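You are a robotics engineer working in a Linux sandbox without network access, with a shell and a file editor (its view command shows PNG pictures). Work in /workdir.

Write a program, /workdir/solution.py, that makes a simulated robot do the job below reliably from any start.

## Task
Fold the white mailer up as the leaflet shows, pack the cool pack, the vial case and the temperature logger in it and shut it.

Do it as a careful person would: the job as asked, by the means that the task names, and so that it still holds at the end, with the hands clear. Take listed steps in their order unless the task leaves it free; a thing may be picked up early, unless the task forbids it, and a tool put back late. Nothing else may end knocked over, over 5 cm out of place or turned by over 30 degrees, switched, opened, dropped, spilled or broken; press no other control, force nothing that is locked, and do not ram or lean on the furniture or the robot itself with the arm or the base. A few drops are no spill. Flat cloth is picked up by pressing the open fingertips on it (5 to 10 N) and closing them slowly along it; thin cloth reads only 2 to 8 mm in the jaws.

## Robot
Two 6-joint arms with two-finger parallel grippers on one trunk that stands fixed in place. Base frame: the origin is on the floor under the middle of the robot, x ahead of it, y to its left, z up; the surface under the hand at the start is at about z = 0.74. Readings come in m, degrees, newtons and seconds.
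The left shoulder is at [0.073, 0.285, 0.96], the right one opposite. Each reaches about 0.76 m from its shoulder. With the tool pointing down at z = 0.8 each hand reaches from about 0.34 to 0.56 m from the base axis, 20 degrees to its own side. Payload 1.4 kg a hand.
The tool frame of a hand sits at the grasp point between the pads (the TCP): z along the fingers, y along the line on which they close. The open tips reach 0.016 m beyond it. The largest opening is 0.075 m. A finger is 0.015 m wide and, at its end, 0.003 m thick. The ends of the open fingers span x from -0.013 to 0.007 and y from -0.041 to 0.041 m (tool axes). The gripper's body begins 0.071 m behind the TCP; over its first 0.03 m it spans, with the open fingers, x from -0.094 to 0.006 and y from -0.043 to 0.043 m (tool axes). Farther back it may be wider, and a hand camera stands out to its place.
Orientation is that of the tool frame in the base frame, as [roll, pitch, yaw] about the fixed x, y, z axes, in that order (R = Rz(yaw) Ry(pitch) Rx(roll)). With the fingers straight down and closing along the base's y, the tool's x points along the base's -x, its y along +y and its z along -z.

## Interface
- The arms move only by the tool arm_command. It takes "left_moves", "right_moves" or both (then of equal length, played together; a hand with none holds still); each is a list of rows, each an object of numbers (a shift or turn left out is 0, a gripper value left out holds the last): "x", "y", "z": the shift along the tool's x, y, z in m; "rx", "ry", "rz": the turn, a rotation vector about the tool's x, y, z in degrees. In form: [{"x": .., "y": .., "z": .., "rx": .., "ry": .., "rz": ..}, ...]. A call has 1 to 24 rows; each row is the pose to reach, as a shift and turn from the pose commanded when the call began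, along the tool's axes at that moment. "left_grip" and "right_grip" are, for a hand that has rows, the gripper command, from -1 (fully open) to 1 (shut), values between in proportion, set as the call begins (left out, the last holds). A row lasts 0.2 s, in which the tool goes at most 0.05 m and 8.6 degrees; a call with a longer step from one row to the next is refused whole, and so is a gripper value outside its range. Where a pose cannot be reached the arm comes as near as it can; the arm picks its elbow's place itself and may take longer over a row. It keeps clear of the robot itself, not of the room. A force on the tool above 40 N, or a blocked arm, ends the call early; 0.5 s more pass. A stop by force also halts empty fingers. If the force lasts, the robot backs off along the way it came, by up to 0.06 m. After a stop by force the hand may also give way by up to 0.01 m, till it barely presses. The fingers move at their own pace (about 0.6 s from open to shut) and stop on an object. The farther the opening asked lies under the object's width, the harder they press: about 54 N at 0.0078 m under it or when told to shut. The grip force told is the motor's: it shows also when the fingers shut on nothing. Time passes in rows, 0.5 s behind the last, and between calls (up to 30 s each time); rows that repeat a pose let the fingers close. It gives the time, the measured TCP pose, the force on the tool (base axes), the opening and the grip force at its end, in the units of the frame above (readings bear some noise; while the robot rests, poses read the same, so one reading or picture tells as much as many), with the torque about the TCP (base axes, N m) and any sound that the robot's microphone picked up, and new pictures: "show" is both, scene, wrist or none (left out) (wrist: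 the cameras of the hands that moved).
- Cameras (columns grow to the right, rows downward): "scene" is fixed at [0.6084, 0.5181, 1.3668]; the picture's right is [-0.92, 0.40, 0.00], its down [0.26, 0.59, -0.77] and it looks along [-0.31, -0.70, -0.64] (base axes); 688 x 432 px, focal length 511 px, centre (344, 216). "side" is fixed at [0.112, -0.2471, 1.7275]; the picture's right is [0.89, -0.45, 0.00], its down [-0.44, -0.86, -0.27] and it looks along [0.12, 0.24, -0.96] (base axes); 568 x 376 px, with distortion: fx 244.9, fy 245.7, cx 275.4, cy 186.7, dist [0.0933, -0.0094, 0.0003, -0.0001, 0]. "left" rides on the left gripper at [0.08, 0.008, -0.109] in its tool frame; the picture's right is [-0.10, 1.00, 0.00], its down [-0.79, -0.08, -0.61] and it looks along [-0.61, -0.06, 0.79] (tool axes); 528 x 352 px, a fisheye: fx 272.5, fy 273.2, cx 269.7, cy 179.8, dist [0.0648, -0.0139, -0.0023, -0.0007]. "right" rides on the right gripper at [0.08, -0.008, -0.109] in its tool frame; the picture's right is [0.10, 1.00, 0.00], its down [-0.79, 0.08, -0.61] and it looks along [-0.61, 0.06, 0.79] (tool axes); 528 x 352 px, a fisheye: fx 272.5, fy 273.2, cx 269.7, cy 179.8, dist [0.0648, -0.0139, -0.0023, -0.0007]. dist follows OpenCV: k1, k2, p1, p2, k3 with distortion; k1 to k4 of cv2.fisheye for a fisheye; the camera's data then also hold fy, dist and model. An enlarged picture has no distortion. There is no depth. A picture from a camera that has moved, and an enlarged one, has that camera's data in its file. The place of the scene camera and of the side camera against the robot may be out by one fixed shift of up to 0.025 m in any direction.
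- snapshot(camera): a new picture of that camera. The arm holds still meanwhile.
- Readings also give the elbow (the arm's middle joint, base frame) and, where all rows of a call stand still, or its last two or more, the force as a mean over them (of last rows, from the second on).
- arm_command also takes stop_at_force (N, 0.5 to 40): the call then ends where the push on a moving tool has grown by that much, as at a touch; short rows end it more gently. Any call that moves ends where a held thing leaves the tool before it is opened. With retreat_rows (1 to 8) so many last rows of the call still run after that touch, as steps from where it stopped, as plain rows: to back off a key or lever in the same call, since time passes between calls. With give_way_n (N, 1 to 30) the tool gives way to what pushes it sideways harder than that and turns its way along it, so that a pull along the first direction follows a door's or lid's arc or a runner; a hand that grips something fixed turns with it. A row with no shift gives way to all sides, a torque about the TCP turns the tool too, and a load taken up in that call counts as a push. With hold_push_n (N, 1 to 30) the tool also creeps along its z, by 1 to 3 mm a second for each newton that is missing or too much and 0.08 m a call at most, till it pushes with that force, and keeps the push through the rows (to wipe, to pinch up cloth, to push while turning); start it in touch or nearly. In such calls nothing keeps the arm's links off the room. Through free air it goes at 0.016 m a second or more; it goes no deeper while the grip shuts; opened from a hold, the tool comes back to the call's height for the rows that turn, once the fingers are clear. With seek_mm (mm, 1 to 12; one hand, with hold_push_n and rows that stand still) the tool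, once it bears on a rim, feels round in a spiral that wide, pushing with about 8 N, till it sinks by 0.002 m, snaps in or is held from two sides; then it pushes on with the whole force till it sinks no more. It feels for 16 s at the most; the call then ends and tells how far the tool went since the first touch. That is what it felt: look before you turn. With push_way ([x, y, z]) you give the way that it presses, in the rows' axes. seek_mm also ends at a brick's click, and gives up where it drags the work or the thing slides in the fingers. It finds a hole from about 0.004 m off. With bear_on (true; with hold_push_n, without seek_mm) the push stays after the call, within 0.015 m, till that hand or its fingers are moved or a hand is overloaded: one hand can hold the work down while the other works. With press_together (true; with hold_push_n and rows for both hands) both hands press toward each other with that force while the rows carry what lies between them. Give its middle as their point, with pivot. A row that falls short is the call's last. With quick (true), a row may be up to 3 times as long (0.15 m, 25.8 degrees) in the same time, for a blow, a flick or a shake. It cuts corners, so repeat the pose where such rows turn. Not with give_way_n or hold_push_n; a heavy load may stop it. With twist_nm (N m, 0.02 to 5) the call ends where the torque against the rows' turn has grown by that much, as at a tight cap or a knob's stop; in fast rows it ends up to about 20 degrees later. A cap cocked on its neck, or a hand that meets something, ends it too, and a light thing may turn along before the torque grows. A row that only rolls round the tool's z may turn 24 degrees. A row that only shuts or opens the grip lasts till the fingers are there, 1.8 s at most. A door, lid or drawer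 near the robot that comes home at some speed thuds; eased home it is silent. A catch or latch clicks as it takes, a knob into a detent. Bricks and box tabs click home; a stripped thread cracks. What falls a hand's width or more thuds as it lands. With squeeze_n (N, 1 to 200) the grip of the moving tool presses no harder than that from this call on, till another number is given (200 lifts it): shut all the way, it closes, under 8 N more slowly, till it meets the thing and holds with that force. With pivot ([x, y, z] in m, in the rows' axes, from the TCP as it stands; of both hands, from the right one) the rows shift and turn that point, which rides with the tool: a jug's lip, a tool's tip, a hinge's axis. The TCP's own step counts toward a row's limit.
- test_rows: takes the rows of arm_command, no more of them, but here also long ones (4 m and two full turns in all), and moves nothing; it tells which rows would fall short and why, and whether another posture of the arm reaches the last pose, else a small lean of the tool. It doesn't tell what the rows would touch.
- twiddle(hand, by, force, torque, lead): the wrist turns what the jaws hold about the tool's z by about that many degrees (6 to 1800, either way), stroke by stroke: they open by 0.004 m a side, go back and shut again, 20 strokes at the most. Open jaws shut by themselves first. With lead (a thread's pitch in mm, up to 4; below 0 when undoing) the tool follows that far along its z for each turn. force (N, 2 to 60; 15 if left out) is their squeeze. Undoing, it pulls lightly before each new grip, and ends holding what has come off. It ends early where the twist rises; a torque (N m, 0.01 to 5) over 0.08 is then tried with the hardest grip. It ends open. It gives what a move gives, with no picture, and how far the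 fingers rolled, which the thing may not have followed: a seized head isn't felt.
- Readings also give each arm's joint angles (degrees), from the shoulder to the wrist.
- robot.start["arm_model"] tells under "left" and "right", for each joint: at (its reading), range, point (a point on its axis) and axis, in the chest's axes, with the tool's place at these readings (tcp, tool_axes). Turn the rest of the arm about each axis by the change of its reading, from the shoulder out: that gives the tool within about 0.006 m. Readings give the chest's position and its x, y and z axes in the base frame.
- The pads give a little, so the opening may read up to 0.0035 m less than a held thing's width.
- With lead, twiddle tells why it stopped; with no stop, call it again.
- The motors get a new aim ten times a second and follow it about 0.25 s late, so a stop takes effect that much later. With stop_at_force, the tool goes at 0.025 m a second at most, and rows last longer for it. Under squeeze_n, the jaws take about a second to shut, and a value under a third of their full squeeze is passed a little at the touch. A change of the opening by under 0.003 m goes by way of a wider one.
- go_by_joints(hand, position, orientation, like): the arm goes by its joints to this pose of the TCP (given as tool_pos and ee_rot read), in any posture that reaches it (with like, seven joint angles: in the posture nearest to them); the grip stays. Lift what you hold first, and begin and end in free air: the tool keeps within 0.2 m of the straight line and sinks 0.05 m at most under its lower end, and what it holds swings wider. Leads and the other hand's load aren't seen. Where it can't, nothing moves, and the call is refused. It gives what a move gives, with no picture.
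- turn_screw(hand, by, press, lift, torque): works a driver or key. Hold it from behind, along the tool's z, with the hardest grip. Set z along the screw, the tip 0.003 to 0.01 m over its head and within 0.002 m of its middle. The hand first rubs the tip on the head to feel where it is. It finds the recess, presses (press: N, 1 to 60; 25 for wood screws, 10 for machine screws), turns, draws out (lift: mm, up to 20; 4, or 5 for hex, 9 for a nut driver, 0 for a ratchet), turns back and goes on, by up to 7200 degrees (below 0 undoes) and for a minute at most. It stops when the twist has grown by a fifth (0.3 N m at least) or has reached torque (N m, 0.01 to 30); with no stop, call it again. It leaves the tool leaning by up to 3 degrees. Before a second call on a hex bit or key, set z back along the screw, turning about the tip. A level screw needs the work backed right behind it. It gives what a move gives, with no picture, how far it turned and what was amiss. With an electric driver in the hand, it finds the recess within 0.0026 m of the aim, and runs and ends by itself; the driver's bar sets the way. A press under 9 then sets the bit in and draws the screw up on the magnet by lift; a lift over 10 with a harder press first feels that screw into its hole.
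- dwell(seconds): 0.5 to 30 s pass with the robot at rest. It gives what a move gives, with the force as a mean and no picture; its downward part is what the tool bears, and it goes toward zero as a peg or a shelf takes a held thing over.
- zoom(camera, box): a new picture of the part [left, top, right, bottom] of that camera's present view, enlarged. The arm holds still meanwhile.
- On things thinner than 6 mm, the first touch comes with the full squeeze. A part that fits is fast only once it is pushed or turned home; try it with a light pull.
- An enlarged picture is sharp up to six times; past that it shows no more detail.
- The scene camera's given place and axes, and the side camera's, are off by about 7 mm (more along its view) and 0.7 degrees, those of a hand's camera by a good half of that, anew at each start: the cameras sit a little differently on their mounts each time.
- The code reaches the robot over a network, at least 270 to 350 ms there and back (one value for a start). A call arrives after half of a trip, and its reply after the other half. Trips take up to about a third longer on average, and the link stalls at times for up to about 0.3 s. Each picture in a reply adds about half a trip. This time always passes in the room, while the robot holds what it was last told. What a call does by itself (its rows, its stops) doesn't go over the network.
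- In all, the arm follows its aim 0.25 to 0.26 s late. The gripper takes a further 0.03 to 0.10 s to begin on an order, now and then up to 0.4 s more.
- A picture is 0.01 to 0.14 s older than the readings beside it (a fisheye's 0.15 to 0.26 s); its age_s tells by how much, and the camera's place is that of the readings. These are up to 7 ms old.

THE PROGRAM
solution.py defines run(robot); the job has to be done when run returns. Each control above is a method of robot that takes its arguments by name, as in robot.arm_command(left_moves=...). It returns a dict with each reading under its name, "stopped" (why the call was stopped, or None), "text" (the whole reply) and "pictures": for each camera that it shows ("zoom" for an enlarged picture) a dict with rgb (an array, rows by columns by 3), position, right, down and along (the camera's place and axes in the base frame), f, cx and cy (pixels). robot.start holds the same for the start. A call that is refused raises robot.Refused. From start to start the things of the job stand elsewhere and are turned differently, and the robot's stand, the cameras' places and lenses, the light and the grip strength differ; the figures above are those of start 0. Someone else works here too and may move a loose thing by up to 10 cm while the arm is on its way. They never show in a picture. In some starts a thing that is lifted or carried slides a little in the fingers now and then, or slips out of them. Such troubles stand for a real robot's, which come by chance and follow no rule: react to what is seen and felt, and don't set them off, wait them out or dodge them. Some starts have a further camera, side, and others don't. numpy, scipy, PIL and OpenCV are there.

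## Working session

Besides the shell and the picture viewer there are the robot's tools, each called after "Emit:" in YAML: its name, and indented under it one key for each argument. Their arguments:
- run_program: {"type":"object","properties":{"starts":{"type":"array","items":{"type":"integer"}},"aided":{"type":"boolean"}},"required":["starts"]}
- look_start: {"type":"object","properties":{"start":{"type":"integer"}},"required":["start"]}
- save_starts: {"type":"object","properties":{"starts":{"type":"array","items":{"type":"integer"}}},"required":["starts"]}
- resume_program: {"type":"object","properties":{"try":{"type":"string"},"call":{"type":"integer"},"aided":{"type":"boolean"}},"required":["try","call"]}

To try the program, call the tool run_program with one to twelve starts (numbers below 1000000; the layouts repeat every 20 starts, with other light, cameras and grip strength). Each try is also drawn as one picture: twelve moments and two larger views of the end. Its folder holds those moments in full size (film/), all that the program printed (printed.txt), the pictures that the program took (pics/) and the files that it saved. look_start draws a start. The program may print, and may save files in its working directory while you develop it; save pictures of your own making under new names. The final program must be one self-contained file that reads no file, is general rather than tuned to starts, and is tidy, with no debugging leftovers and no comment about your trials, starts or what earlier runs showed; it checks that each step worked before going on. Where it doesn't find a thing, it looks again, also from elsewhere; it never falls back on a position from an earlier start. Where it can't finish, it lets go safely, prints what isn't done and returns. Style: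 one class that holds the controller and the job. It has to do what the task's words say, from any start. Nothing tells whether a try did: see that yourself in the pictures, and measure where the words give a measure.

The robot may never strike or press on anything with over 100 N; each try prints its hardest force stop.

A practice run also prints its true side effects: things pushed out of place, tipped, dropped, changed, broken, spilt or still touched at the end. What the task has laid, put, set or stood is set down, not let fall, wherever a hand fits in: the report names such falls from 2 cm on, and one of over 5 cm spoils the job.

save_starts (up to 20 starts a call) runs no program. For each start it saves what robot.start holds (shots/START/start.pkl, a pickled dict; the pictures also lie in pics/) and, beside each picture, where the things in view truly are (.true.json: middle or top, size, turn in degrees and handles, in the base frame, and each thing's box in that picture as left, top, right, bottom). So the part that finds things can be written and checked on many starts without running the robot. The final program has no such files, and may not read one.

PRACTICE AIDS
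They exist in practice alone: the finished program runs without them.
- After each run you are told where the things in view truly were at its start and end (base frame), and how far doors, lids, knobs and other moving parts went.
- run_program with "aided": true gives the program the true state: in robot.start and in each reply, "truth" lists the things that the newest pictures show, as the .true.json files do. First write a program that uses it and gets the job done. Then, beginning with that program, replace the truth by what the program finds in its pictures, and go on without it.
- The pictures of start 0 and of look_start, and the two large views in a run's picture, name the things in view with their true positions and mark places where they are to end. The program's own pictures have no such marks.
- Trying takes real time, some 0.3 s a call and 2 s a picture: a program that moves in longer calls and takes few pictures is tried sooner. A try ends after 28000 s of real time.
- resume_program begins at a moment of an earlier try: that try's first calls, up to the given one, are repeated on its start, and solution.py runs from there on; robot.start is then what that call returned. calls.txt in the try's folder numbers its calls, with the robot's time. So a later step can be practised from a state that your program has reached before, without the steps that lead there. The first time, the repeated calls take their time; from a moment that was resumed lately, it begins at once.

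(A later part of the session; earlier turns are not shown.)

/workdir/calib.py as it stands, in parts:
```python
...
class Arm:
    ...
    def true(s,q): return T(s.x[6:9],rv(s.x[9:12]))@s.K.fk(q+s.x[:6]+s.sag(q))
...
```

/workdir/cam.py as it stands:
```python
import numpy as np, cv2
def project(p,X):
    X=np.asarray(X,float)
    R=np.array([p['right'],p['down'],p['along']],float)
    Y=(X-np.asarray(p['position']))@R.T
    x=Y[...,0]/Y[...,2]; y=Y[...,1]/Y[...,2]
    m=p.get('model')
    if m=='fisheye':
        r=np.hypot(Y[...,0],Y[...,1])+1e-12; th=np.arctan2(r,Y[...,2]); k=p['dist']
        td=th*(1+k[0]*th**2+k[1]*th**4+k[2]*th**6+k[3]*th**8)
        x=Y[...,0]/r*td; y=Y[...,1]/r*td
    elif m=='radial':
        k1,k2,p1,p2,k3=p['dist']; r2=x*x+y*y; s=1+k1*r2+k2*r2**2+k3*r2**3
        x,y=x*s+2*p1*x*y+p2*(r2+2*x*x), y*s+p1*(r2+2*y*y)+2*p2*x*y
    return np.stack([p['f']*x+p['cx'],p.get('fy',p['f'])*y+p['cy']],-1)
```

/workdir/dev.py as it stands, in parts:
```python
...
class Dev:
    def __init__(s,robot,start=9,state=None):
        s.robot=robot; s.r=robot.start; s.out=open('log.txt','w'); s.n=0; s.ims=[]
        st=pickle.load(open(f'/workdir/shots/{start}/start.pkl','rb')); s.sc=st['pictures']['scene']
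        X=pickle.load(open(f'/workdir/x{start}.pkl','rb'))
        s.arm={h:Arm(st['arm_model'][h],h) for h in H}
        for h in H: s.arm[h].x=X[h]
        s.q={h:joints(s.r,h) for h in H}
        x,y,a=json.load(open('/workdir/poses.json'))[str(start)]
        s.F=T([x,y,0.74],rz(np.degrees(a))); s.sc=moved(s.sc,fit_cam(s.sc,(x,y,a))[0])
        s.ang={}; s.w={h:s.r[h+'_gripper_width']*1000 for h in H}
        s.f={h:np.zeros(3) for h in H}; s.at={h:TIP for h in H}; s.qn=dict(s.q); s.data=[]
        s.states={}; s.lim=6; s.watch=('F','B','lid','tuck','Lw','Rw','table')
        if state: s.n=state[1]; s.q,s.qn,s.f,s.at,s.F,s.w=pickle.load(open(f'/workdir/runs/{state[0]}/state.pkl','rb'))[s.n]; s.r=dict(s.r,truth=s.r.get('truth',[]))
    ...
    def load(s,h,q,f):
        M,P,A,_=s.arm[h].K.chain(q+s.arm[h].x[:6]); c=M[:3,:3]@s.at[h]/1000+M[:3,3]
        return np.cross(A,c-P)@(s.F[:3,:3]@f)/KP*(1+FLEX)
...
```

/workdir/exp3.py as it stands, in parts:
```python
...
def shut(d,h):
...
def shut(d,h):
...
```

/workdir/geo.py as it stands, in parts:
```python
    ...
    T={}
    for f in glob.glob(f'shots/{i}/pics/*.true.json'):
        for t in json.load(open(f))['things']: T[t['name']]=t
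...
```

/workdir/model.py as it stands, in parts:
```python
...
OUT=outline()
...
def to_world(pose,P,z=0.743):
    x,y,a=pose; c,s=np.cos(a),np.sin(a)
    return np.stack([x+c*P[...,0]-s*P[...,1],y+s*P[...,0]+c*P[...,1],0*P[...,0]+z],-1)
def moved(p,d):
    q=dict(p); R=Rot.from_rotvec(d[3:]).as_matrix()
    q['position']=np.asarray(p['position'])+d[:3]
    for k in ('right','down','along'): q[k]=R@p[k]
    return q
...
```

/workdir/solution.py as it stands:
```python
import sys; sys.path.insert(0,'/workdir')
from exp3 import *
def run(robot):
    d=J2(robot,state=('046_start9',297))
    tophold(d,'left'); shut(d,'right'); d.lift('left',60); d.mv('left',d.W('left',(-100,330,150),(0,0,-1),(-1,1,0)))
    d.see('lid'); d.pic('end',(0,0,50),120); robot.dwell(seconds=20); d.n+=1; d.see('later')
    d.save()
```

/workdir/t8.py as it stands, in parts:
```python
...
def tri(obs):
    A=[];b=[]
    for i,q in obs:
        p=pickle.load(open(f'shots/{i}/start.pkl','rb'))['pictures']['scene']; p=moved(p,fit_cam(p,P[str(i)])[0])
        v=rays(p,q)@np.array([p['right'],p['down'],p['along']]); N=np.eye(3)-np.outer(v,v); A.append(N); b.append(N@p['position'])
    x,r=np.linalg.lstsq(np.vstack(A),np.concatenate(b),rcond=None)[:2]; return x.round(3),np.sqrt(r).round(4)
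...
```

```bash
cd /workdir; cat > top2.py <<'EOF'
import pickle,json,numpy as np,cv2,glob
from cam import *
from model import *
P=json.load(open('poses.json')); tiles=[]; ITEMS={}
for i in range(20):
    d=pickle.load(open(f'shots/{i}/start.pkl','rb')); p=d['pictures']['scene']; S=0.0033
    X,Y=np.meshgrid(np.arange(0.9,0.05,-S),np.arange(0.57,-0.57,-S),indexing='ij')
    q=project(p,np.stack([X,Y,0*X+0.74],-1)).astype(np.float32)
    w=cv2.remap(p['rgb'],q[...,0],q[...,1],cv2.INTER_LINEAR)[:,:,::-1].copy()
    px=lambda A: np.round(np.c_[(0.57-A[:,1])/S,(0.9-A[:,0])/S]).astype(np.int32)
    cv2.polylines(w,[px(to_world((0.395,0,0),OUT))],True,(0,0,255),1)
    it={}
    for f in glob.glob(f'shots/{i}/pics/*.true.json'):
        L=json.load(open(f)); L=L if isinstance(L,list) else L['things']
        for t in L:
            if t['name'] in ('cool pack','vial case','temperature logger'): it[t['name']]=t
    for n,t in it.items():
        c=np.array([[1,1],[1,-1],[-1,-1],[-1,1]])*np.array(t['size'][:2])/2
        cv2.polylines(w,[px(to_world((*t['centre'][:2],np.radians(t['yaw'])),c))],True,(255,0,255),1)
    ITEMS[i]={n:t['centre'][:2]+[t['yaw']]+t['size'] for n,t in it.items()}
    print(i,P[str(i)][:2],round(np.degrees(P[str(i)][2])),[(n[0],*v[:3]) for n,v in sorted(ITEMS[i].items())],list(d['pictures']).count('side'),np.round(p['position'],2))
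    cv2.putText(w,str(i),(12,20),0,0.7,(0,255,255),2); tiles.append(w)
json.dump(ITEMS,open('items.json','w'))
cv2.imwrite('v/top.jpg',np.vstack([np.hstack(tiles[k:k+4]) for k in range(0,20,4)]))
EOF
python3 top2.py
```

```text
0 [0.287, -0.175] 33 [('c', 0.294, 0.214, -73.0), ('t', 0.321, -0.45, -161.0), ('v', 0.481, -0.347, -109.0)] 1 [0.61 0.52 1.37]
1 [0.376, -0.155] 3 [('c', 0.49, 0.167, -37.0), ('t', 0.292, -0.343, 163.0), ('v', 0.527, -0.344, 169.0)] 1 [ 0.26 -0.81  1.32]
2 [0.269, -0.108] 25 [('c', 0.514, 0.158, 38.0), ('t', 0.315, -0.438, 92.0), ('v', 0.371, -0.366, -70.0)] 1 [ 0.59 -0.56  1.59]
3 [0.283, -0.104] 9 [('c', 0.506, 0.187, 175.0), ('t', 0.483, -0.339, 134.0), ('v', 0.519, -0.249, 106.0)] 1 [0.55 0.51 1.44]
4 [0.292, 0.051] 12 [('c', 0.415, 0.298, 109.0), ('t', 0.519, -0.137, -74.0), ('v', 0.453, -0.26, -10.0)] 1 [0.22 0.67 1.37]
5 [0.264, 0.006] 4 [('c', 0.531, 0.292, -148.0), ('t', 0.294, -0.334, -3.0), ('v', 0.401, -0.163, 44.0)] 1 [0.59 0.51 1.57]
6 [0.377, 0.053] -15 [('c', 0.417, 0.419, -11.0), ('t', 0.43, -0.269, -24.0), ('v', 0.556, -0.183, -130.0)] 1 [-0.03  1.01  1.53]
7 [0.306, -0.063] -13 [('c', 0.474, 0.174, 70.0), ('t', 0.458, -0.302, 48.0), ('v', 0.292, -0.341, 153.0)] 1 [0.11 0.58 1.3 ]
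8 [0.47, -0.135] 6 [('c', 0.577, 0.156, -59.0), ('t', 0.668, -0.401, -25.0), ('v', 0.673, -0.313, 69.0)] 1 [0.33 0.46 1.45]
9 [0.355, 0.002] -4 [('c', 0.512, 0.362, 169.0), ('t', 0.497, -0.34, 153.0), ('v', 0.294, -0.297, 171.0)] 1 [ 0.04 -0.66  1.34]
10 [0.374, -0.055] 8 [('c', 0.53, 0.356, 88.0), ('t', 0.552, -0.227, -59.0), ('v', 0.598, -0.363, 16.0)] 1 [ 0.26 -0.58  1.64]
11 [0.38, -0.052] 25 [('c', 0.352, 0.28, 64.0), ('t', 0.301, -0.242, -100.0), ('v', 0.624, -0.385, -49.0)] 1 [0.08 0.65 1.36]
12 [0.38, -0.086] 10 [('c', 0.42, 0.279, 13.0), ('t', 0.368, -0.372, -21.0), ('v', 0.581, -0.432, 129.0)] 1 [0.5  0.59 1.55]
13 [0.328, 0.032] 10 [('c', 0.462, 0.309, -161.0), ('t', 0.513, -0.237, 60.0), ('v', 0.34, -0.275, -103.0)] 1 [ 0.41 -0.63  1.58]
14 [0.247, -0.056] 1 [('c', 0.204, 0.368, 169.0), ('t', 0.349, -0.394, 57.0), ('v', 0.354, -0.277, 117.0)] 1 [0.55 0.66 1.44]
15 [0.471, 0.053] 27 [('c', 0.456, 0.352, 37.0), ('t', 0.498, -0.268, 9.0), ('v', 0.47, -0.372, -80.0)] 1 [0.19 0.91 1.7 ]
16 [0.269, 0.066] 3 [('c', 0.326, 0.403, 85.0), ('t', 0.279, -0.329, 82.0), ('v', 0.41, -0.199, -79.0)] 1 [0.12 0.81 1.34]
17 [0.369, -0.084] -14 [('c', 0.503, 0.185, -131.0), ('t', 0.396, -0.427, 151.0), ('v', 0.524, -0.326, 161.0)] 1 [ 0.19 -0.79  1.35]
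18 [0.432, -0.085] 23 [('c', 0.625, 0.25, -14.0), ('t', 0.452, -0.386, 26.0), ('v', 0.618, -0.338, -64.0)] 1 [0.26 0.53 1.49]
19 [0.434, -0.129] 13 [('c', 0.604, 0.207, 71.0), ('t', 0.668, -0.306, 111.0), ('v', 0.501, -0.429, 50.0)] 1 [0.2  0.52 1.41]
```

View /workdir/v/top.jpg

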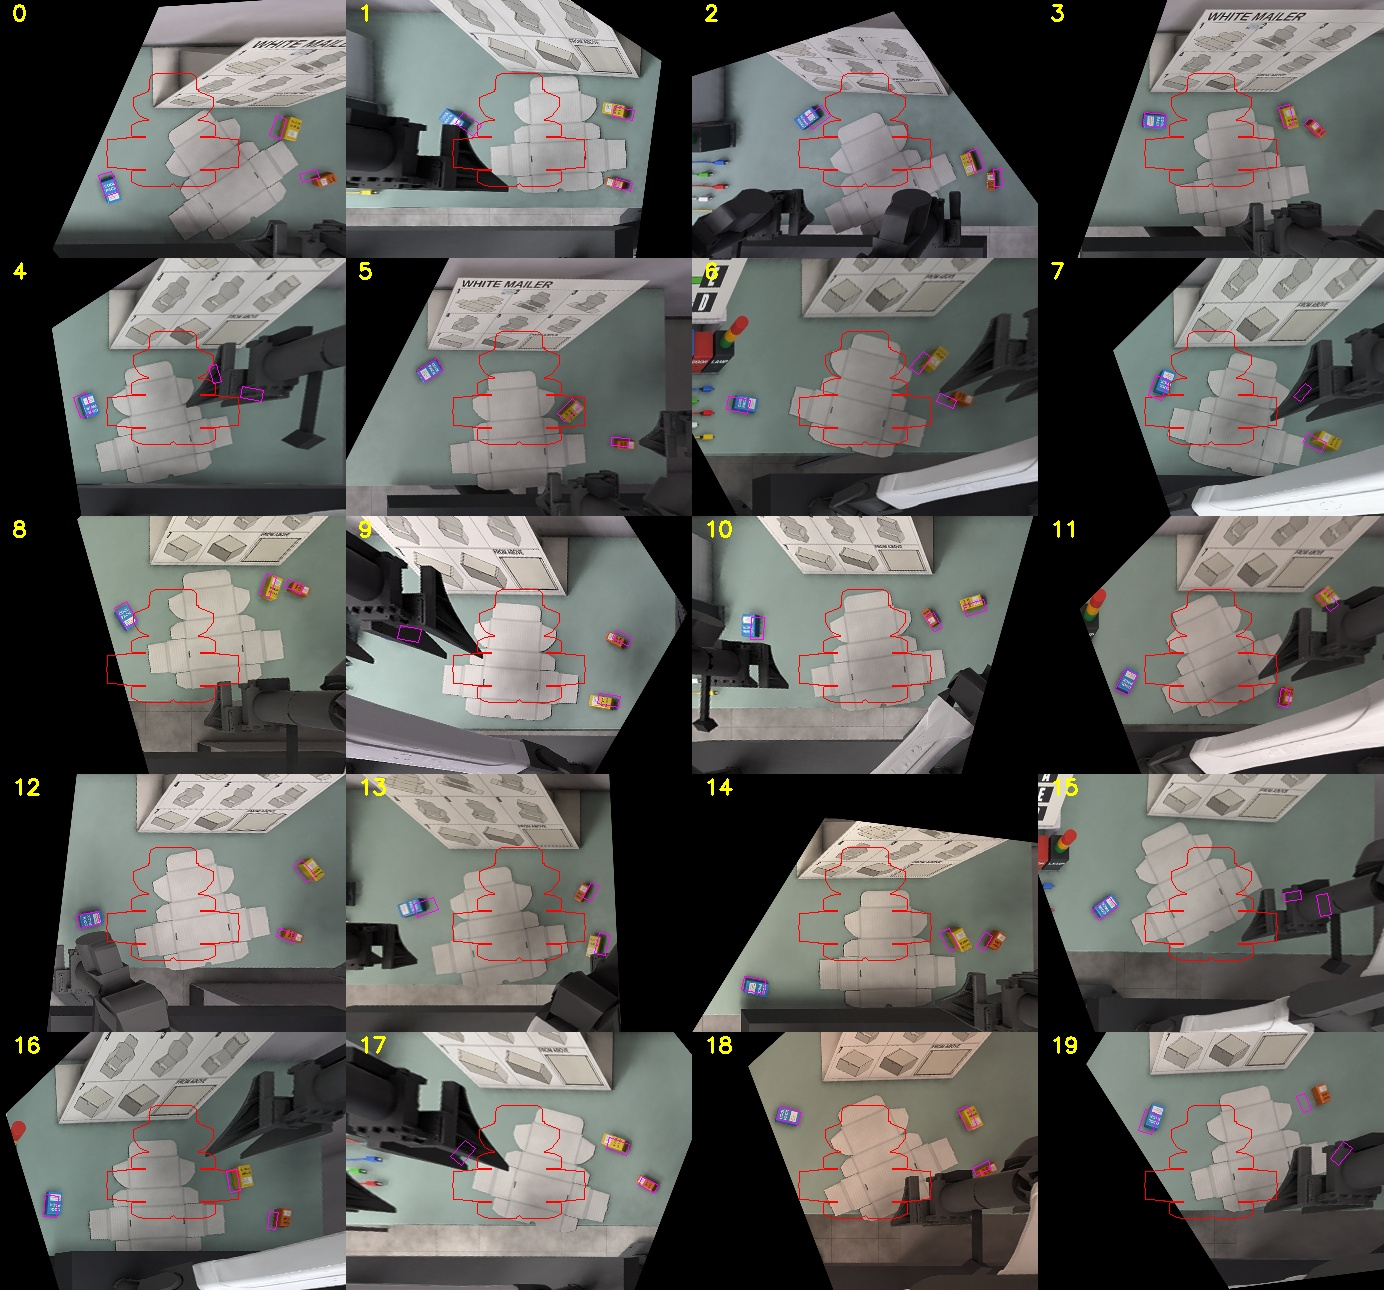

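```bash
cd /workdir; python3 -c "
import pickle,cv2,numpy as np
T=[]
for i in (0,3,6,8,11,14,15,18):
    d=pickle.load(open(f'shots/{i}/start.pkl','rb'))
    for h in ('left','right'):
        im=cv2.resize(d['pictures'][h]['rgb'][:,:,::-1],(345,230),interpolation=cv2.INTER_AREA); cv2.putText(im,f'{i}{h[0]}',(5,20),0,0.7,(0,255,255),2); T.append(im)
cv2.imwrite('v/a.jpg',np.vstack([np.hstack(T[k:k+4]) for k in range(0,16,4)]))
for i in range(20):
    d=pickle.load(open(f'shots/{i}/start.pkl','rb')); p=d['pictures']['left']
    print(i,d['left_tool_pos'],d['left_ee_rot'],d['right_tool_pos'],d['right_ee_rot'],d['chest position'],p['rgb'].shape,p['f'])
print([k for k in d]); print({k:v for k,v in p.items() if k!='rgb'}); print(d['arm_model']['right'])
"; cat t3.py t5.py | head -70
```

```text
0 [0.2739, -0.0082, 0.9524] [-179.8, 0.3, 179.8] [0.323, -0.4134, 0.9752] [-179.9, -0.2, 179.8] [0.0001, -0.0001, 0.96] (352, 528, 3) 272.5
1 [0.2735, -0.0134, 0.9526] [-179.8, 0.4, 179.8] [0.2694, -0.2881, 0.9889] [179.7, 0.2, 180.0] [-0.0002, -0.0001, 0.9601] (352, 528, 3) 272.5
2 [0.2744, 0.0005, 0.9539] [-179.4, 0.7, 179.7] [0.3104, -0.3691, 1.0155] [179.8, 0.0, -179.6] [0.0002, 0.0, 0.9598] (352, 528, 3) 272.5
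3 [0.2691, 0.0452, 0.952] [-179.5, 0.0, 179.8] [0.2983, -0.2578, 0.9893] [179.8, 0.1, 180.0] [0.0001, -0.0001, 0.9602] (352, 528, 3) 272.5
4 [0.3606, 0.1588, 0.9512] [-180.0, -0.2, 179.9] [0.3324, -0.5176, 0.9515] [-179.3, 0.0, 179.8] [0.0, 0.0, 0.9602] (352, 528, 3) 272.5
5 [0.2607, 0.0784, 1.0127] [-179.6, -0.1, 179.8] [0.3673, -0.2134, 0.9511] [179.8, 0.1, -180.0] [-0.0, -0.0, 0.96] (352, 528, 3) 272.5
6 [0.2939, 0.1584, 1.0201] [-179.8, 0.0, 180.0] [0.3186, -0.1008, 0.9515] [180.0, 0.3, -179.8] [0.0001, 0.0001, 0.9601] (352, 528, 3) 272.5
7 [0.2691, 0.0432, 0.9524] [-179.5, 0.0, 179.8] [0.2989, -0.2558, 1.0164] [179.7, -0.3, -180.0] [0.0001, 0.0001, 0.96] (352, 528, 3) 272.5
8 [0.2728, 0.0224, 0.9521] [-179.9, 0.3, 179.7] [0.3745, -0.2919, 0.9512] [179.7, 0.1, 179.9] [0.0, 0.0, 0.96] (352, 528, 3) 272.5
9 [0.3094, 0.1231, 0.9511] [-179.9, -0.2, 179.7] [0.2978, -0.1507, 0.9797] [179.6, 0.1, 180.0] [0.0002, -0.0, 0.96] (352, 528, 3) 272.5
10 [0.3166, 0.1042, 0.9519] [-179.8, 0.0, 179.7] [0.2382, -0.4889, 0.9811] [-179.4, 0.3, 179.8] [0.0001, 0.0, 0.96] (352, 528, 3) 272.5
11 [0.2688, 0.0473, 0.9519] [-179.5, 0.0, 179.9] [0.3193, -0.2313, 0.9516] [179.8, 0.0, 180.0] [-0.0, -0.0002, 0.96] (352, 528, 3) 272.5
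12 [0.301, 0.3951, 0.9504] [179.4, 0.0, -179.8] [0.3118, -0.2413, 0.9733] [179.6, 0.1, 180.0] [0.0001, 0.0001, 0.96] (352, 528, 3) 272.5
13 [0.3148, 0.1155, 0.9516] [-180.0, 0.4, 179.9] [0.2549, -0.4727, 0.9894] [-179.1, 0.0, 179.9] [-0.0001, 0.0001, 0.9602] (352, 528, 3) 272.5
14 [0.2733, 0.0216, 0.9777] [-179.8, 0.4, 179.7] [0.3231, -0.2269, 0.9518] [179.6, 0.3, -180.0] [0.0, 0.0, 0.9601] (352, 528, 3) 272.5
15 [0.3136, 0.1123, 0.9957] [-179.6, 0.0, 179.8] [0.318, -0.5392, 0.9514] [-179.2, 0.0, 179.8] [0.0001, 0.0, 0.9601] (352, 528, 3) 272.5
16 [0.3592, 0.1651, 0.9515] [179.8, 0.2, 179.9] [0.3587, -0.1602, 0.9513] [179.8, -0.3, -179.8] [0.0001, -0.0001, 0.96] (352, 528, 3) 272.5
17 [0.268, 0.047, 0.9518] [-179.6, -0.1, 179.7] [0.3378, -0.2777, 1.01] [-179.7, 0.2, 180.0] [-0.0002, -0.0001, 0.9599] (352, 528, 3) 272.5
18 [0.2723, 0.0252, 0.9521] [-179.8, 0.3, 179.8] [0.3061, -0.2506, 0.9517] [179.6, 0.6, 179.9] [0.0, 0.0, 0.9601] (352, 528, 3) 272.5
19 [0.2696, 0.0422, 0.9859] [-179.6, 0.0, 179.8] [0.3127, -0.2889, 0.9516] [179.8, 0.3, 180.0] [0.0001, -0.0, 0.96] (352, 528, 3) 272.5
['stopped', 'text', 't', 'left_tool_pos', 'left_ee_rot', 'left_wrist_force', 'left_ft_torque', 'left_gripper_width', 'left_gripper_force', 'left_joint angles', 'left_elbow', 'right_tool_pos', 'right_ee_rot', 'right_wrist_force', 'right_ft_torque', 'right_gripper_width', 'right_gripper_force', 'right_joint angles', 'right_elbow', 'chest position', 'chest axes', 'pictures', 'arm_model']
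{'position': array([0.1889, 0.0514, 1.0956]), 'right': array([ 0.0991,  0.995 , -0.0075]), 'down': array([ 0.7863, -0.0737,  0.6134]), 'along': array([ 0.6098, -0.0666, -0.7897]), 'f': 272.5, 'cx': 269.7, 'cy': 179.8, 'fy': 273.2, 'dist': array([ 0.0648, -0.0139, -0.0023, -0.0007]), 'model': 'fisheye', 'age_s': 0.205}
{'at': [2.04, 5.49, 0.0, 105.26, 68.92, 89.77, 2.02], 'range': [[-148.0, 173.0], [-88.0, 118.0], [0.0, 0.0], [2.0, 175.0], [-88.0, 88.0], [2.0, 178.0], [-118.0, 118.0]], 'point': [[0.06, -0.3, -0.0409], [0.08, -0.2993, 0.0], [0.08, -0.2993, 0.0], [0.1052, -0.2984, 0.2628], [0.3554, -0.2894, 0.2321], [0.3953, -0.288, 0.1583], [0.3561, -0.2893, 0.1228]], 'axis': [[0.0, 0.0, 1.0], [-0.0357, 0.9994, 0.0], [0.0, 0.0, 0.0], [-0.0357, 0.9994, 0.0], [-0.0357, 0.9994, 0.0], [-0.9993, -0.0357, -0.0057], [0.0056, 0.0042, -1.0]], 'slides': [False, False, False, False, False, False, False], 'tcp': [0.3128, -0.2888, -0.0085], 'tool_axes': [[-1.0, -0.0004, -0.0056], [-0.0004, 1.0, 0.0042], [0.0056, 0.0042, -1.0]]}
import pickle,json
from model import *
from kin import *
from scipy.optimize import least_squares
np.set_printoptions(precision=2,suppress=True,linewidth=200)
st=pickle.load(open('shots/9/start.pkl','rb'))
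res=pickle.load(open('cal9.pkl','rb'))
def camT(p): return T(p['position'],Rot.from_matrix(np.array([p['right'],p['down'],p['along']]).T).as_matrix())
def grav(K,q):
    M,P,A,Ms=K.chain(q)
    com=[(P[1]+P[2])/2,(P[2]+P[3])/2,(P[3]+P[4])/2,P[4]*.5+P[5]*.5,M[:3,:3]@[-0.04,0,-0.11]+M[:3,3]]
    ms=[1.3,1.0,0.45,0.35,0.7]
    tau=np.zeros(6)
    for i,(c,m) in enumerate(zip(com,ms)):
        for j in range(i+2): tau[j]+=A[j]@np.cross(c-P[j],[0,0,-9.81*m])
    return tau
for h in ('left','right'):
    K=Kin(st['arm_model'][h]); D=[r for r in res if r[0]==h]
    Q=[joints(r[1],h) for r in D]; G=[grav(K,q) for q in Q]
    C0=np.linalg.inv(read(D[0][1],h))@camT(D[0][2])
    obs=[camT(moved(r[2],r[3])) for r in D]
    print(np.array(G).min(0),np.array(G).max(0))
    for mode in (0,1,2,3):
        def f(x,show=False):
            out=[]
            for r,q,g,o in zip(D,Q,G,obs):
                dq=x[:6]+(x[12:18]*g if mode>0 else 0)+(x[18:24]*np.tanh(g/0.05) if mode>1 else 0)
                M=read(r[1],h)
                E=K.fk(q+dq)@np.linalg.inv(K.fk(q))
                if mode>2: E=T(x[24:27],rv(x[27:30]))@E
                Cm=E@M@C0@T(x[6:9],rv(x[9:12]))
                e=np.r_[Cm[:3,3]-o[:3,3],rlog(Cm[:3,:3]@o[:3,:3].T)]
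                if show: out.append(diff(o@np.linalg.inv(C0),Cm@np.linalg.inv(C0)));continue
                out.append(np.linalg.solve(np.linalg.cholesky(r[5]*0.2+np.diag([1e-3**2]*3+[0.003**2]*3)),e))
            if show: return np.array(out)
            return np.r_[np.concatenate(out),x[:6]/0.03,x[6:9]/0.003,x[9:12]/0.005,x[12:18]/0.01,x[18:24]/0.01,x[24:27]/0.003,x[27:30]/0.01]
        s=least_squares(f,np.zeros(30)); x=s.x
        print(h,mode,'cost %.1f'%s.cost,f(x,True).std(0)); print('   off',np.degrees(x[:6]),'cam',x[6:9]*1000,np.degrees(x[9:12]),'comp',np.degrees(x[12:18]),'lash',np.degrees(x[18:24]),x[24:27]*1000,np.degrees(x[27:30]))
    print(f(x,True))
import pickle
from model import *
from kin import *
np.set_printoptions(precision=1,suppress=True,linewidth=200)
def camT(p): return T(p['position'],Rot.from_matrix(np.array([p['right'],p['down'],p['along']]).T).as_matrix())
A=[];CC={'left':[],'right':[]}
for i in range(20):
  d=pickle.load(open(f'shots/{i}/start.pkl','rb'))
  for h in ('left','right'):
    p=d['pictures'][h]; M=read(d,h); C=np.linalg.inv(M)@camT(p); w=0.075
    CC[h].append(np.r_[C[:3,3]*1000,np.degrees(rlog(C[:3,:3]))])
    Pt=np.array([[0.005,-w/2-0.0015,0.016],[0.005,w/2+0.0015,0.016]])
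    try:
        q=[find_tip(p,g) for g in project(p,Pt@M[:3,:3].T+M[:3,3])]
    except Exception as e: print(i,h,e); continue
    v=rays(p,np.array(q))@C[:3,:3].T
    J=np.vstack([np.eye(3)-np.outer(a,a) for a in v]); b=np.concatenate([(np.eye(3)-np.outer(a,a))@x for a,x in zip(v,Pt)])
    c=np.linalg.lstsq(J,b,rcond=None)[0]
    print(i,h,(c-C[:3,3])*1000,C[:3,:3].T@(c-C[:3,3])*1000,'%.2f'%(np.linalg.norm(J@c-b)*1000),d[h+'_gripper_width']); A.append(c-C[:3,3])
print(np.mean(A,0)*1000,np.std(A,0)*1000)
np.set_printoptions(precision=2)
for h in CC: print(np.mean(CC[h],0),np.std(CC[h],0))
```

View /workdir/v/a.jpg

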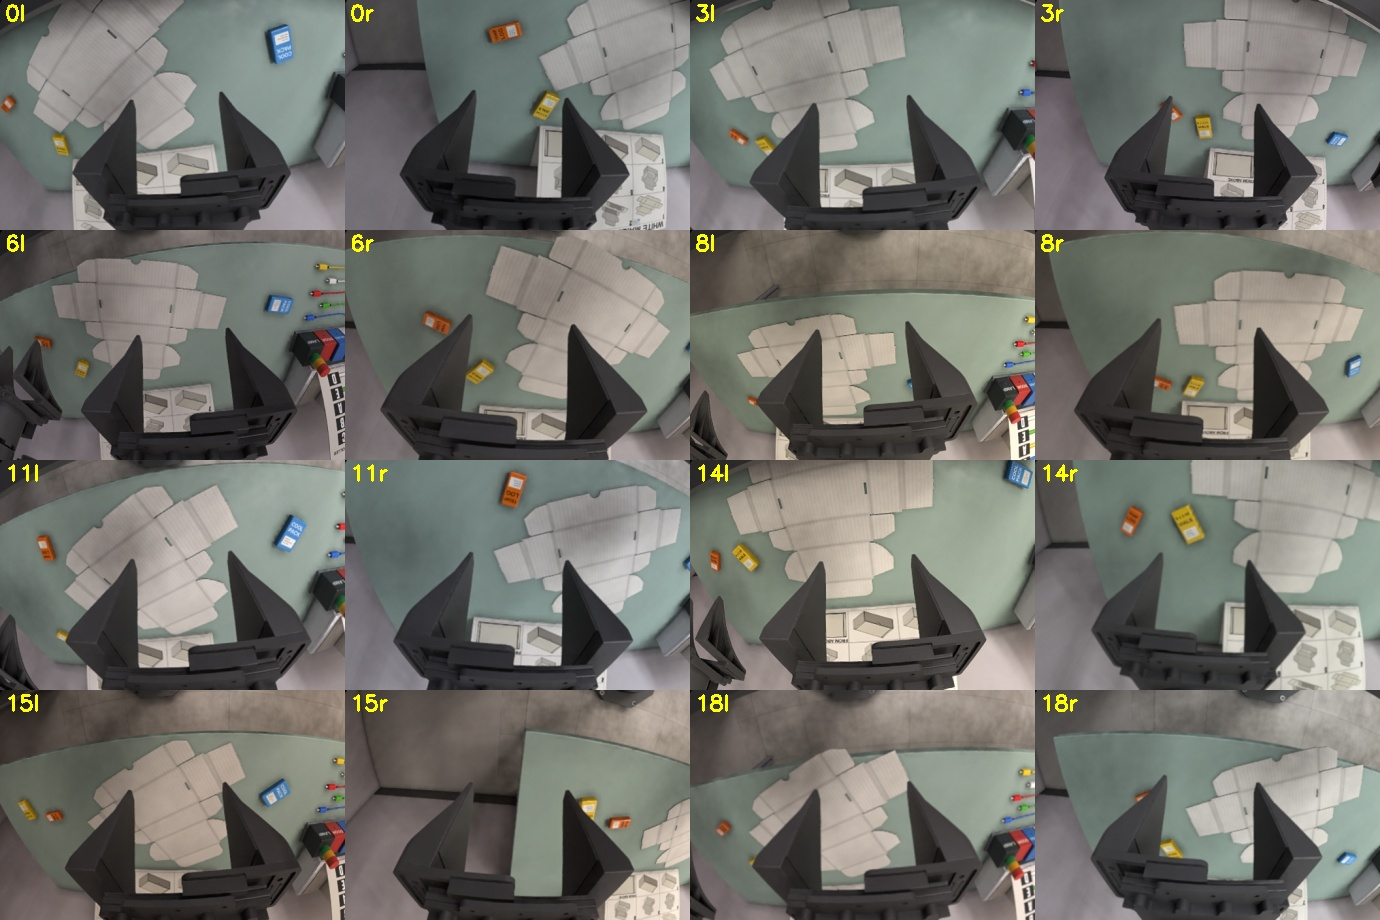

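```bash
cd /workdir
python3 -c "
import json,pickle,numpy as np,cv2
from cam import project
from model import *
I=json.load(open('items.json')); P=json.load(open('poses.json'))
print({(n,tuple(v[3:])) for i in I for n,v in I[i].items()})
np.set_printoptions(precision=2,suppress=True,linewidth=200)
for i in range(0,20):
    d=pickle.load(open(f'shots/{i}/start.pkl','rb'))
    out=[]
    for h in ('left','right'):
        im=cv2.GaussianBlur(d['pictures'][h]['rgb'],(0,0),1).astype(float)[:170]; g=(im[...,1]-im[...,0])/(im[...,1]+im[...,0]+1); v=im.max(2)
        m=(v>80)&(abs(g)<0.25); H,e=np.histogram(g[m],50,(-0.25,0.25)); t=np.median(g[m&(g>0.045)]); c=np.median(g[m&(g<0.03)&(v>np.percentile(v[m],50))])
        hsv=cv2.cvtColor(cv2.GaussianBlur(d['pictures'][h]['rgb'],(0,0),1),cv2.COLOR_RGB2HSV).astype(int); s=(hsv[...,1]>130)&(hsv[...,2]>80)
        hh=[np.median(hsv[s&(hsv[...,0]>=a)&(hsv[...,0]<b)],0) if (s&(hsv[...,0]>=a)&(hsv[...,0]<b)).sum()>40 else '' for a,b in ((3,17),(17,35),(95,115))]
        out+=[h[0],round(t,3),round(c,3),np.median(im[m&(g>0.045)],0).round(),int(np.median(d['pictures'][h]['rgb'][300:330,230:300].max(2))),*hh]
    print(i,*out)
"
```

```text
{('temperature logger', (0.028, 0.058, 0.016)), ('vial case', (0.036, 0.07, 0.018)), ('cool pack', (0.044, 0.072, 0.017))}
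0 l 0.054 -0.013 [131. 146. 142.] 40 [ 11. 184. 131.] [ 23. 192. 148.] [105. 152. 192.] r 0.07 -0.003 [ 99. 114. 110.] 39 [ 12. 207. 136.] [ 24. 184. 152.] 
1 l 0.057 -0.012 [146. 163. 157.] 70 [ 11. 194. 138.] [ 24. 191. 158.] [110.  162.5 206. ] r 0.066 -0.005 [112. 128. 123.] 60 [ 11. 196. 155.] [ 24. 185. 168.] [105.  160.  127.5]
2 l 0.047 -0.023 [122. 135. 133.] 62 [ 11.  193.  121.5] [ 23.  198.  158.5] [110. 161. 171.] r 0.065 -0.007 [100. 114. 111.] 47 [ 12. 205. 139.] [ 24. 190. 160.] [106.  152.  118.5]
3 l 0.057 -0.01 [135. 151. 143.] 58 [ 11. 188. 146.] [ 24. 198. 143.] [110. 168. 185.] r 0.051 -0.021 [ 99. 110. 106.] 53 [ 11. 166. 154.] [ 23. 193. 165.] [105.  153.  152.5]
4 l 0.118 -0.035 [ 84. 107. 137.] 117 [ 10. 201. 108.] [ 22. 208. 131.] [105. 144. 143.] r 0.046 -0.027 [107. 118. 110.] 41 [ 10. 169. 133.] [ 22. 183. 173.] 
5 l 0.049 -0.022 [130. 144. 139.] 54 [ 11. 208. 124.] [ 22. 191. 124.] [106.  154.5 149.5] r nan -0.04 [nan nan nan] 42 [ 11. 205. 129.] [ 21. 187. 130.] [106. 149.  98.]
6 l 0.047 -0.031 [ 93. 109. 114.] 46 [ 11. 200. 109.] [ 22. 190. 129.] [109. 157. 132.] r 0.046 -0.032 [100. 110. 101.] 55 [ 10. 196. 129.] [ 22. 191. 147.] 
7 l 0.066 0.0 [133. 151. 145.] 59 [ 11. 187. 148.] [ 24. 196. 144.] [109. 159. 178.] r 0.07 0.0 [126. 145. 140.] 78 [ 11. 181. 183.] [ 24. 203. 188.] [105. 154. 147.]
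8 l 0.046 -0.037 [104. 114.  98.] 53 [  3. 173. 166.] [ 23. 182. 199.] [108. 152. 165.] r 0.046 -0.032 [103. 113.  99.] 56 [ 11. 191. 142.] [ 22. 187. 163.] [104. 139.  98.]
9 l 0.058 -0.008 [147. 165. 161.] 132 [ 11. 190. 115.] [ 24. 194. 156.] [105. 161. 189.] r 0.069 -0.003 [122. 140. 138.] 55 [ 11. 186. 138.] [ 25. 210. 190.] [105. 154. 183.]
10 l 0.048 -0.022 [134. 147. 141.] 56 [ 11. 192. 140.] [ 23. 196. 149.] [105. 160. 175.] r 0.046 -0.029 [123. 135. 128.] 57  [ 23. 186. 155.] 
11 l 0.047 -0.025 [113. 125. 118.] 94 [ 11. 210. 143.] [ 22.  184.5 124. ] [105. 152. 198.] r 0.065 -0.006 [109. 124. 121.] 53 [ 12. 216. 156.]  [105.  154.  156.5]
12 l 0.114 -0.011 [105. 125. 128.] 67 [  3. 164. 186.] [ 23. 171. 233.] [107. 144. 145.] r 0.054 -0.012 [138. 155. 149.] 75 [ 11. 193. 187.]  [106.  153.5 122.5]
13 l 0.144 -0.043 [ 95. 135. 184.] 153 [ 10. 201. 132.] [ 22.  212.  142.5] [106. 150. 178.] r nan 0.023 [nan nan nan] 45  [ 22. 189. 184.] 
14 l 0.129 -0.031 [ 94. 126. 150.] 69 [ 11. 207. 145.] [ 23.  205.  169.5] [104. 141. 152.] r 0.063 -0.006 [108. 123. 114.] 55 [ 12. 203. 147.] [ 24. 196. 172.] 
15 l 0.141 -0.048 [ 96. 130. 164.] 49 [ 11. 184. 131.] [ 22. 202. 137.] [105. 146. 139.] r nan -0.038 [nan nan nan] 53 [ 10.  176.5 173. ] [ 22.  179.  181.5] 
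16 l 0.064 -0.007 [114. 130. 124.] 41  [ 24. 209. 126.] [105. 161. 181.] r 0.1 0.025 [ 82. 100.  97.] 44 [ 13. 198. 128.] [ 26. 190. 139.] 
17 l 0.049 -0.017 [167. 184. 166.] 59 [  6. 173. 182.] [ 24. 186. 194.] [108. 157. 209.] r 0.054 -0.014 [124. 138. 130.] 71 [ 12. 198. 169.] [ 24. 186. 187.] [105. 151. 134.]
18 l 0.046 -0.035 [113. 124. 113.] 58 [ 10. 183. 136.] [ 22. 185. 170.] [109.  148.5 158.5] r 0.061 -0.009 [109. 123. 116.] 63 [ 11. 166. 125.] [ 24. 186. 168.] [105.  152.  157.5]
19 l 0.05 -0.018 [159. 175. 168.] 54 [  4. 173. 177.] [ 23. 187. 156.] [110. 156. 175.] r 0.047 -0.029 [101. 111. 104.] 46 [ 10. 191. 128.] [ 22. 154.  97.] [105.  145.5 117. ]
numpy/_core/fromnumeric.py:3860: RuntimeWarning: Mean of empty slice.
  return _methods._mean(a, axis=axis, dtype=dtype,
numpy/_core/_methods.py:144: RuntimeWarning: invalid value encountered in scalar divide
  ret = ret.dtype.type(ret / rcount)
numpy/_core/_methods.py:136: RuntimeWarning: invalid value encountered in divide
  ret = um.true_divide(
```

```bash
cd /workdir; cat > /tmp/c.py <<'EOF'
import json,pickle,numpy as np,cv2,sys
sys.path.insert(0,'/workdir')
np.set_printoptions(precision=3,suppress=True,linewidth=200)
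acc=np.zeros((2,352,528))
for i in range(0,20):
    d=pickle.load(open(f'shots/{i}/start.pkl','rb')); out=[]
    for k,h in enumerate(('left','right')):
        im=cv2.GaussianBlur(d['pictures'][h]['rgb'].astype(np.float32),(0,0),1.5); g=np.log((im[...,1]+1)/(im[...,0]+1)); v=im.max(2)
        low=im[250:].reshape(-1,3); f=low[low.max(1)<np.percentile(low.max(1),40)].mean(0); gf=np.log(f[1]/f[0])
        m=(v>80)&(abs(g)<0.3); m[170:]=0; x=g[m]-gf
        out+=[h[0],f.round(),round(float(np.median(x[x>0.04])),3),round(float(np.median(x[(x<0.04)&(v[m]>np.percentile(v[m],40))])),3),np.percentile(low.max(1),[5,40]).round(),np.percentile(v[m][x>0.04],[2,50]).round()]
        acc[k]+=v<0.55*np.percentile(v,80)
    print(i,*out)
cv2.imwrite('v/a.jpg',np.hstack(acc)*12)
EOF
python3 /tmp/c.py
```

```text
0 l [41. 40. 42.] 0.129 -0.005 [32. 56.] [ 91. 145.] r [29. 29. 30.] 0.141 -0.003 [18. 49.] [ 88. 114.]
1 l [53. 52. 54.] 0.12 -0.014 [40. 74.] [108. 161.] r [48. 48. 50.] 0.131 -0.009 [31. 74.] [ 96. 128.]
2 l [47. 45. 48.] 0.124 -0.007 [37. 63.] [ 91. 154.] r [31. 31. 33.] 0.138 -0.004 [21. 51.] [ 89. 114.]
3 l [50. 50. 50.] 0.127 -0.008 [39. 65.] [ 91. 151.] r [42. 41. 43.] 0.141 -0.001 [26. 65.] [ 87. 110.]
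4 l [35. 32. 32.] 0.147 0.008 [26. 46.] [ 82. 116.] r [33. 31. 31.] 0.147 0.011 [19. 47.] [ 92. 118.]
5 l [40. 38. 41.] 0.129 -0.007 [31. 53.] [ 85. 146.] r [33. 30. 32.] 0.139 0.001 [20. 47.] [82. 99.]
6 l [34. 32. 33.] 0.135 -0.005 [25. 45.] [ 85. 122.] r [40. 38. 38.] 0.126 -0.017 [24. 57.] [ 88. 106.]
7 l [49. 50. 51.] 0.115 -0.017 [39. 69.] [ 86. 151.] r [55. 56. 59.] 0.127 -0.014 [34. 81.] [114. 145.]
8 l [50. 47. 44.] 0.126 -0.012 [38. 64.] [ 89. 148.] r [43. 40. 38.] 0.141 0.001 [28. 63.] [ 92. 113.]
9 l [48. 47. 50.] 0.118 -0.012 [36. 68.] [106. 165.] r [42. 42. 45.] 0.13 -0.012 [28. 69.] [103. 141.]
10 l [46. 44. 45.] 0.132 -0.001 [34. 60.] [102. 150.] r [45. 42. 44.] 0.144 -0.001 [28. 62.] [ 88. 134.]
11 l [44. 42. 43.] 0.13 -0.005 [33. 57.] [101. 154.] r [42. 42. 44.] 0.128 -0.014 [29. 64.] [ 98. 124.]
12 l [63. 54. 52.] 0.135 0.005 [46. 87.] [103. 168.] r [58. 58. 61.] 0.121 -0.009 [40. 89.] [120. 155.]
13 l [44. 40. 40.] 0.139 0.009 [32. 59.] [ 89. 149.] r [36. 33. 30.] 0.149 0.011 [22. 51.] [ 94. 124.]
14 l [53. 50. 48.] 0.129 -0.002 [39. 69.] [ 90. 163.] r [47. 47. 48.] 0.123 -0.014 [32. 66.] [100. 123.]
15 l [40. 36. 35.] 0.139 0.003 [30. 52.] [ 84. 121.] r [42. 39. 39.] 0.135 -0.009 [25. 57.] [ 97. 142.]
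16 l [35. 35. 36.] 0.136 -0.007 [26. 47.] [ 83. 130.] r [32. 34. 37.] 0.122 -0.027 [23. 54.] [ 82. 100.]
17 l [63. 61. 60.] 0.114 -0.017 [50. 82.] [111. 183.] r [51. 50. 51.] 0.123 -0.01 [33. 76.] [108. 138.]
18 l [48. 45. 45.] 0.13 -0.01 [37. 63.] [ 88. 158.] r [50. 50. 51.] 0.129 -0.012 [32. 71.] [ 99. 122.]
19 l [49. 47. 49.] 0.124 -0.01 [38. 64.] [ 94. 175.] r [34. 32. 34.] 0.146 0.002 [20. 51.] [ 82. 104.][ WARN:0@1.246] global loadsave.cpp:1063 imwrite_ Unsupported depth image for selected encoder is fallbacked to CV_8U.
```

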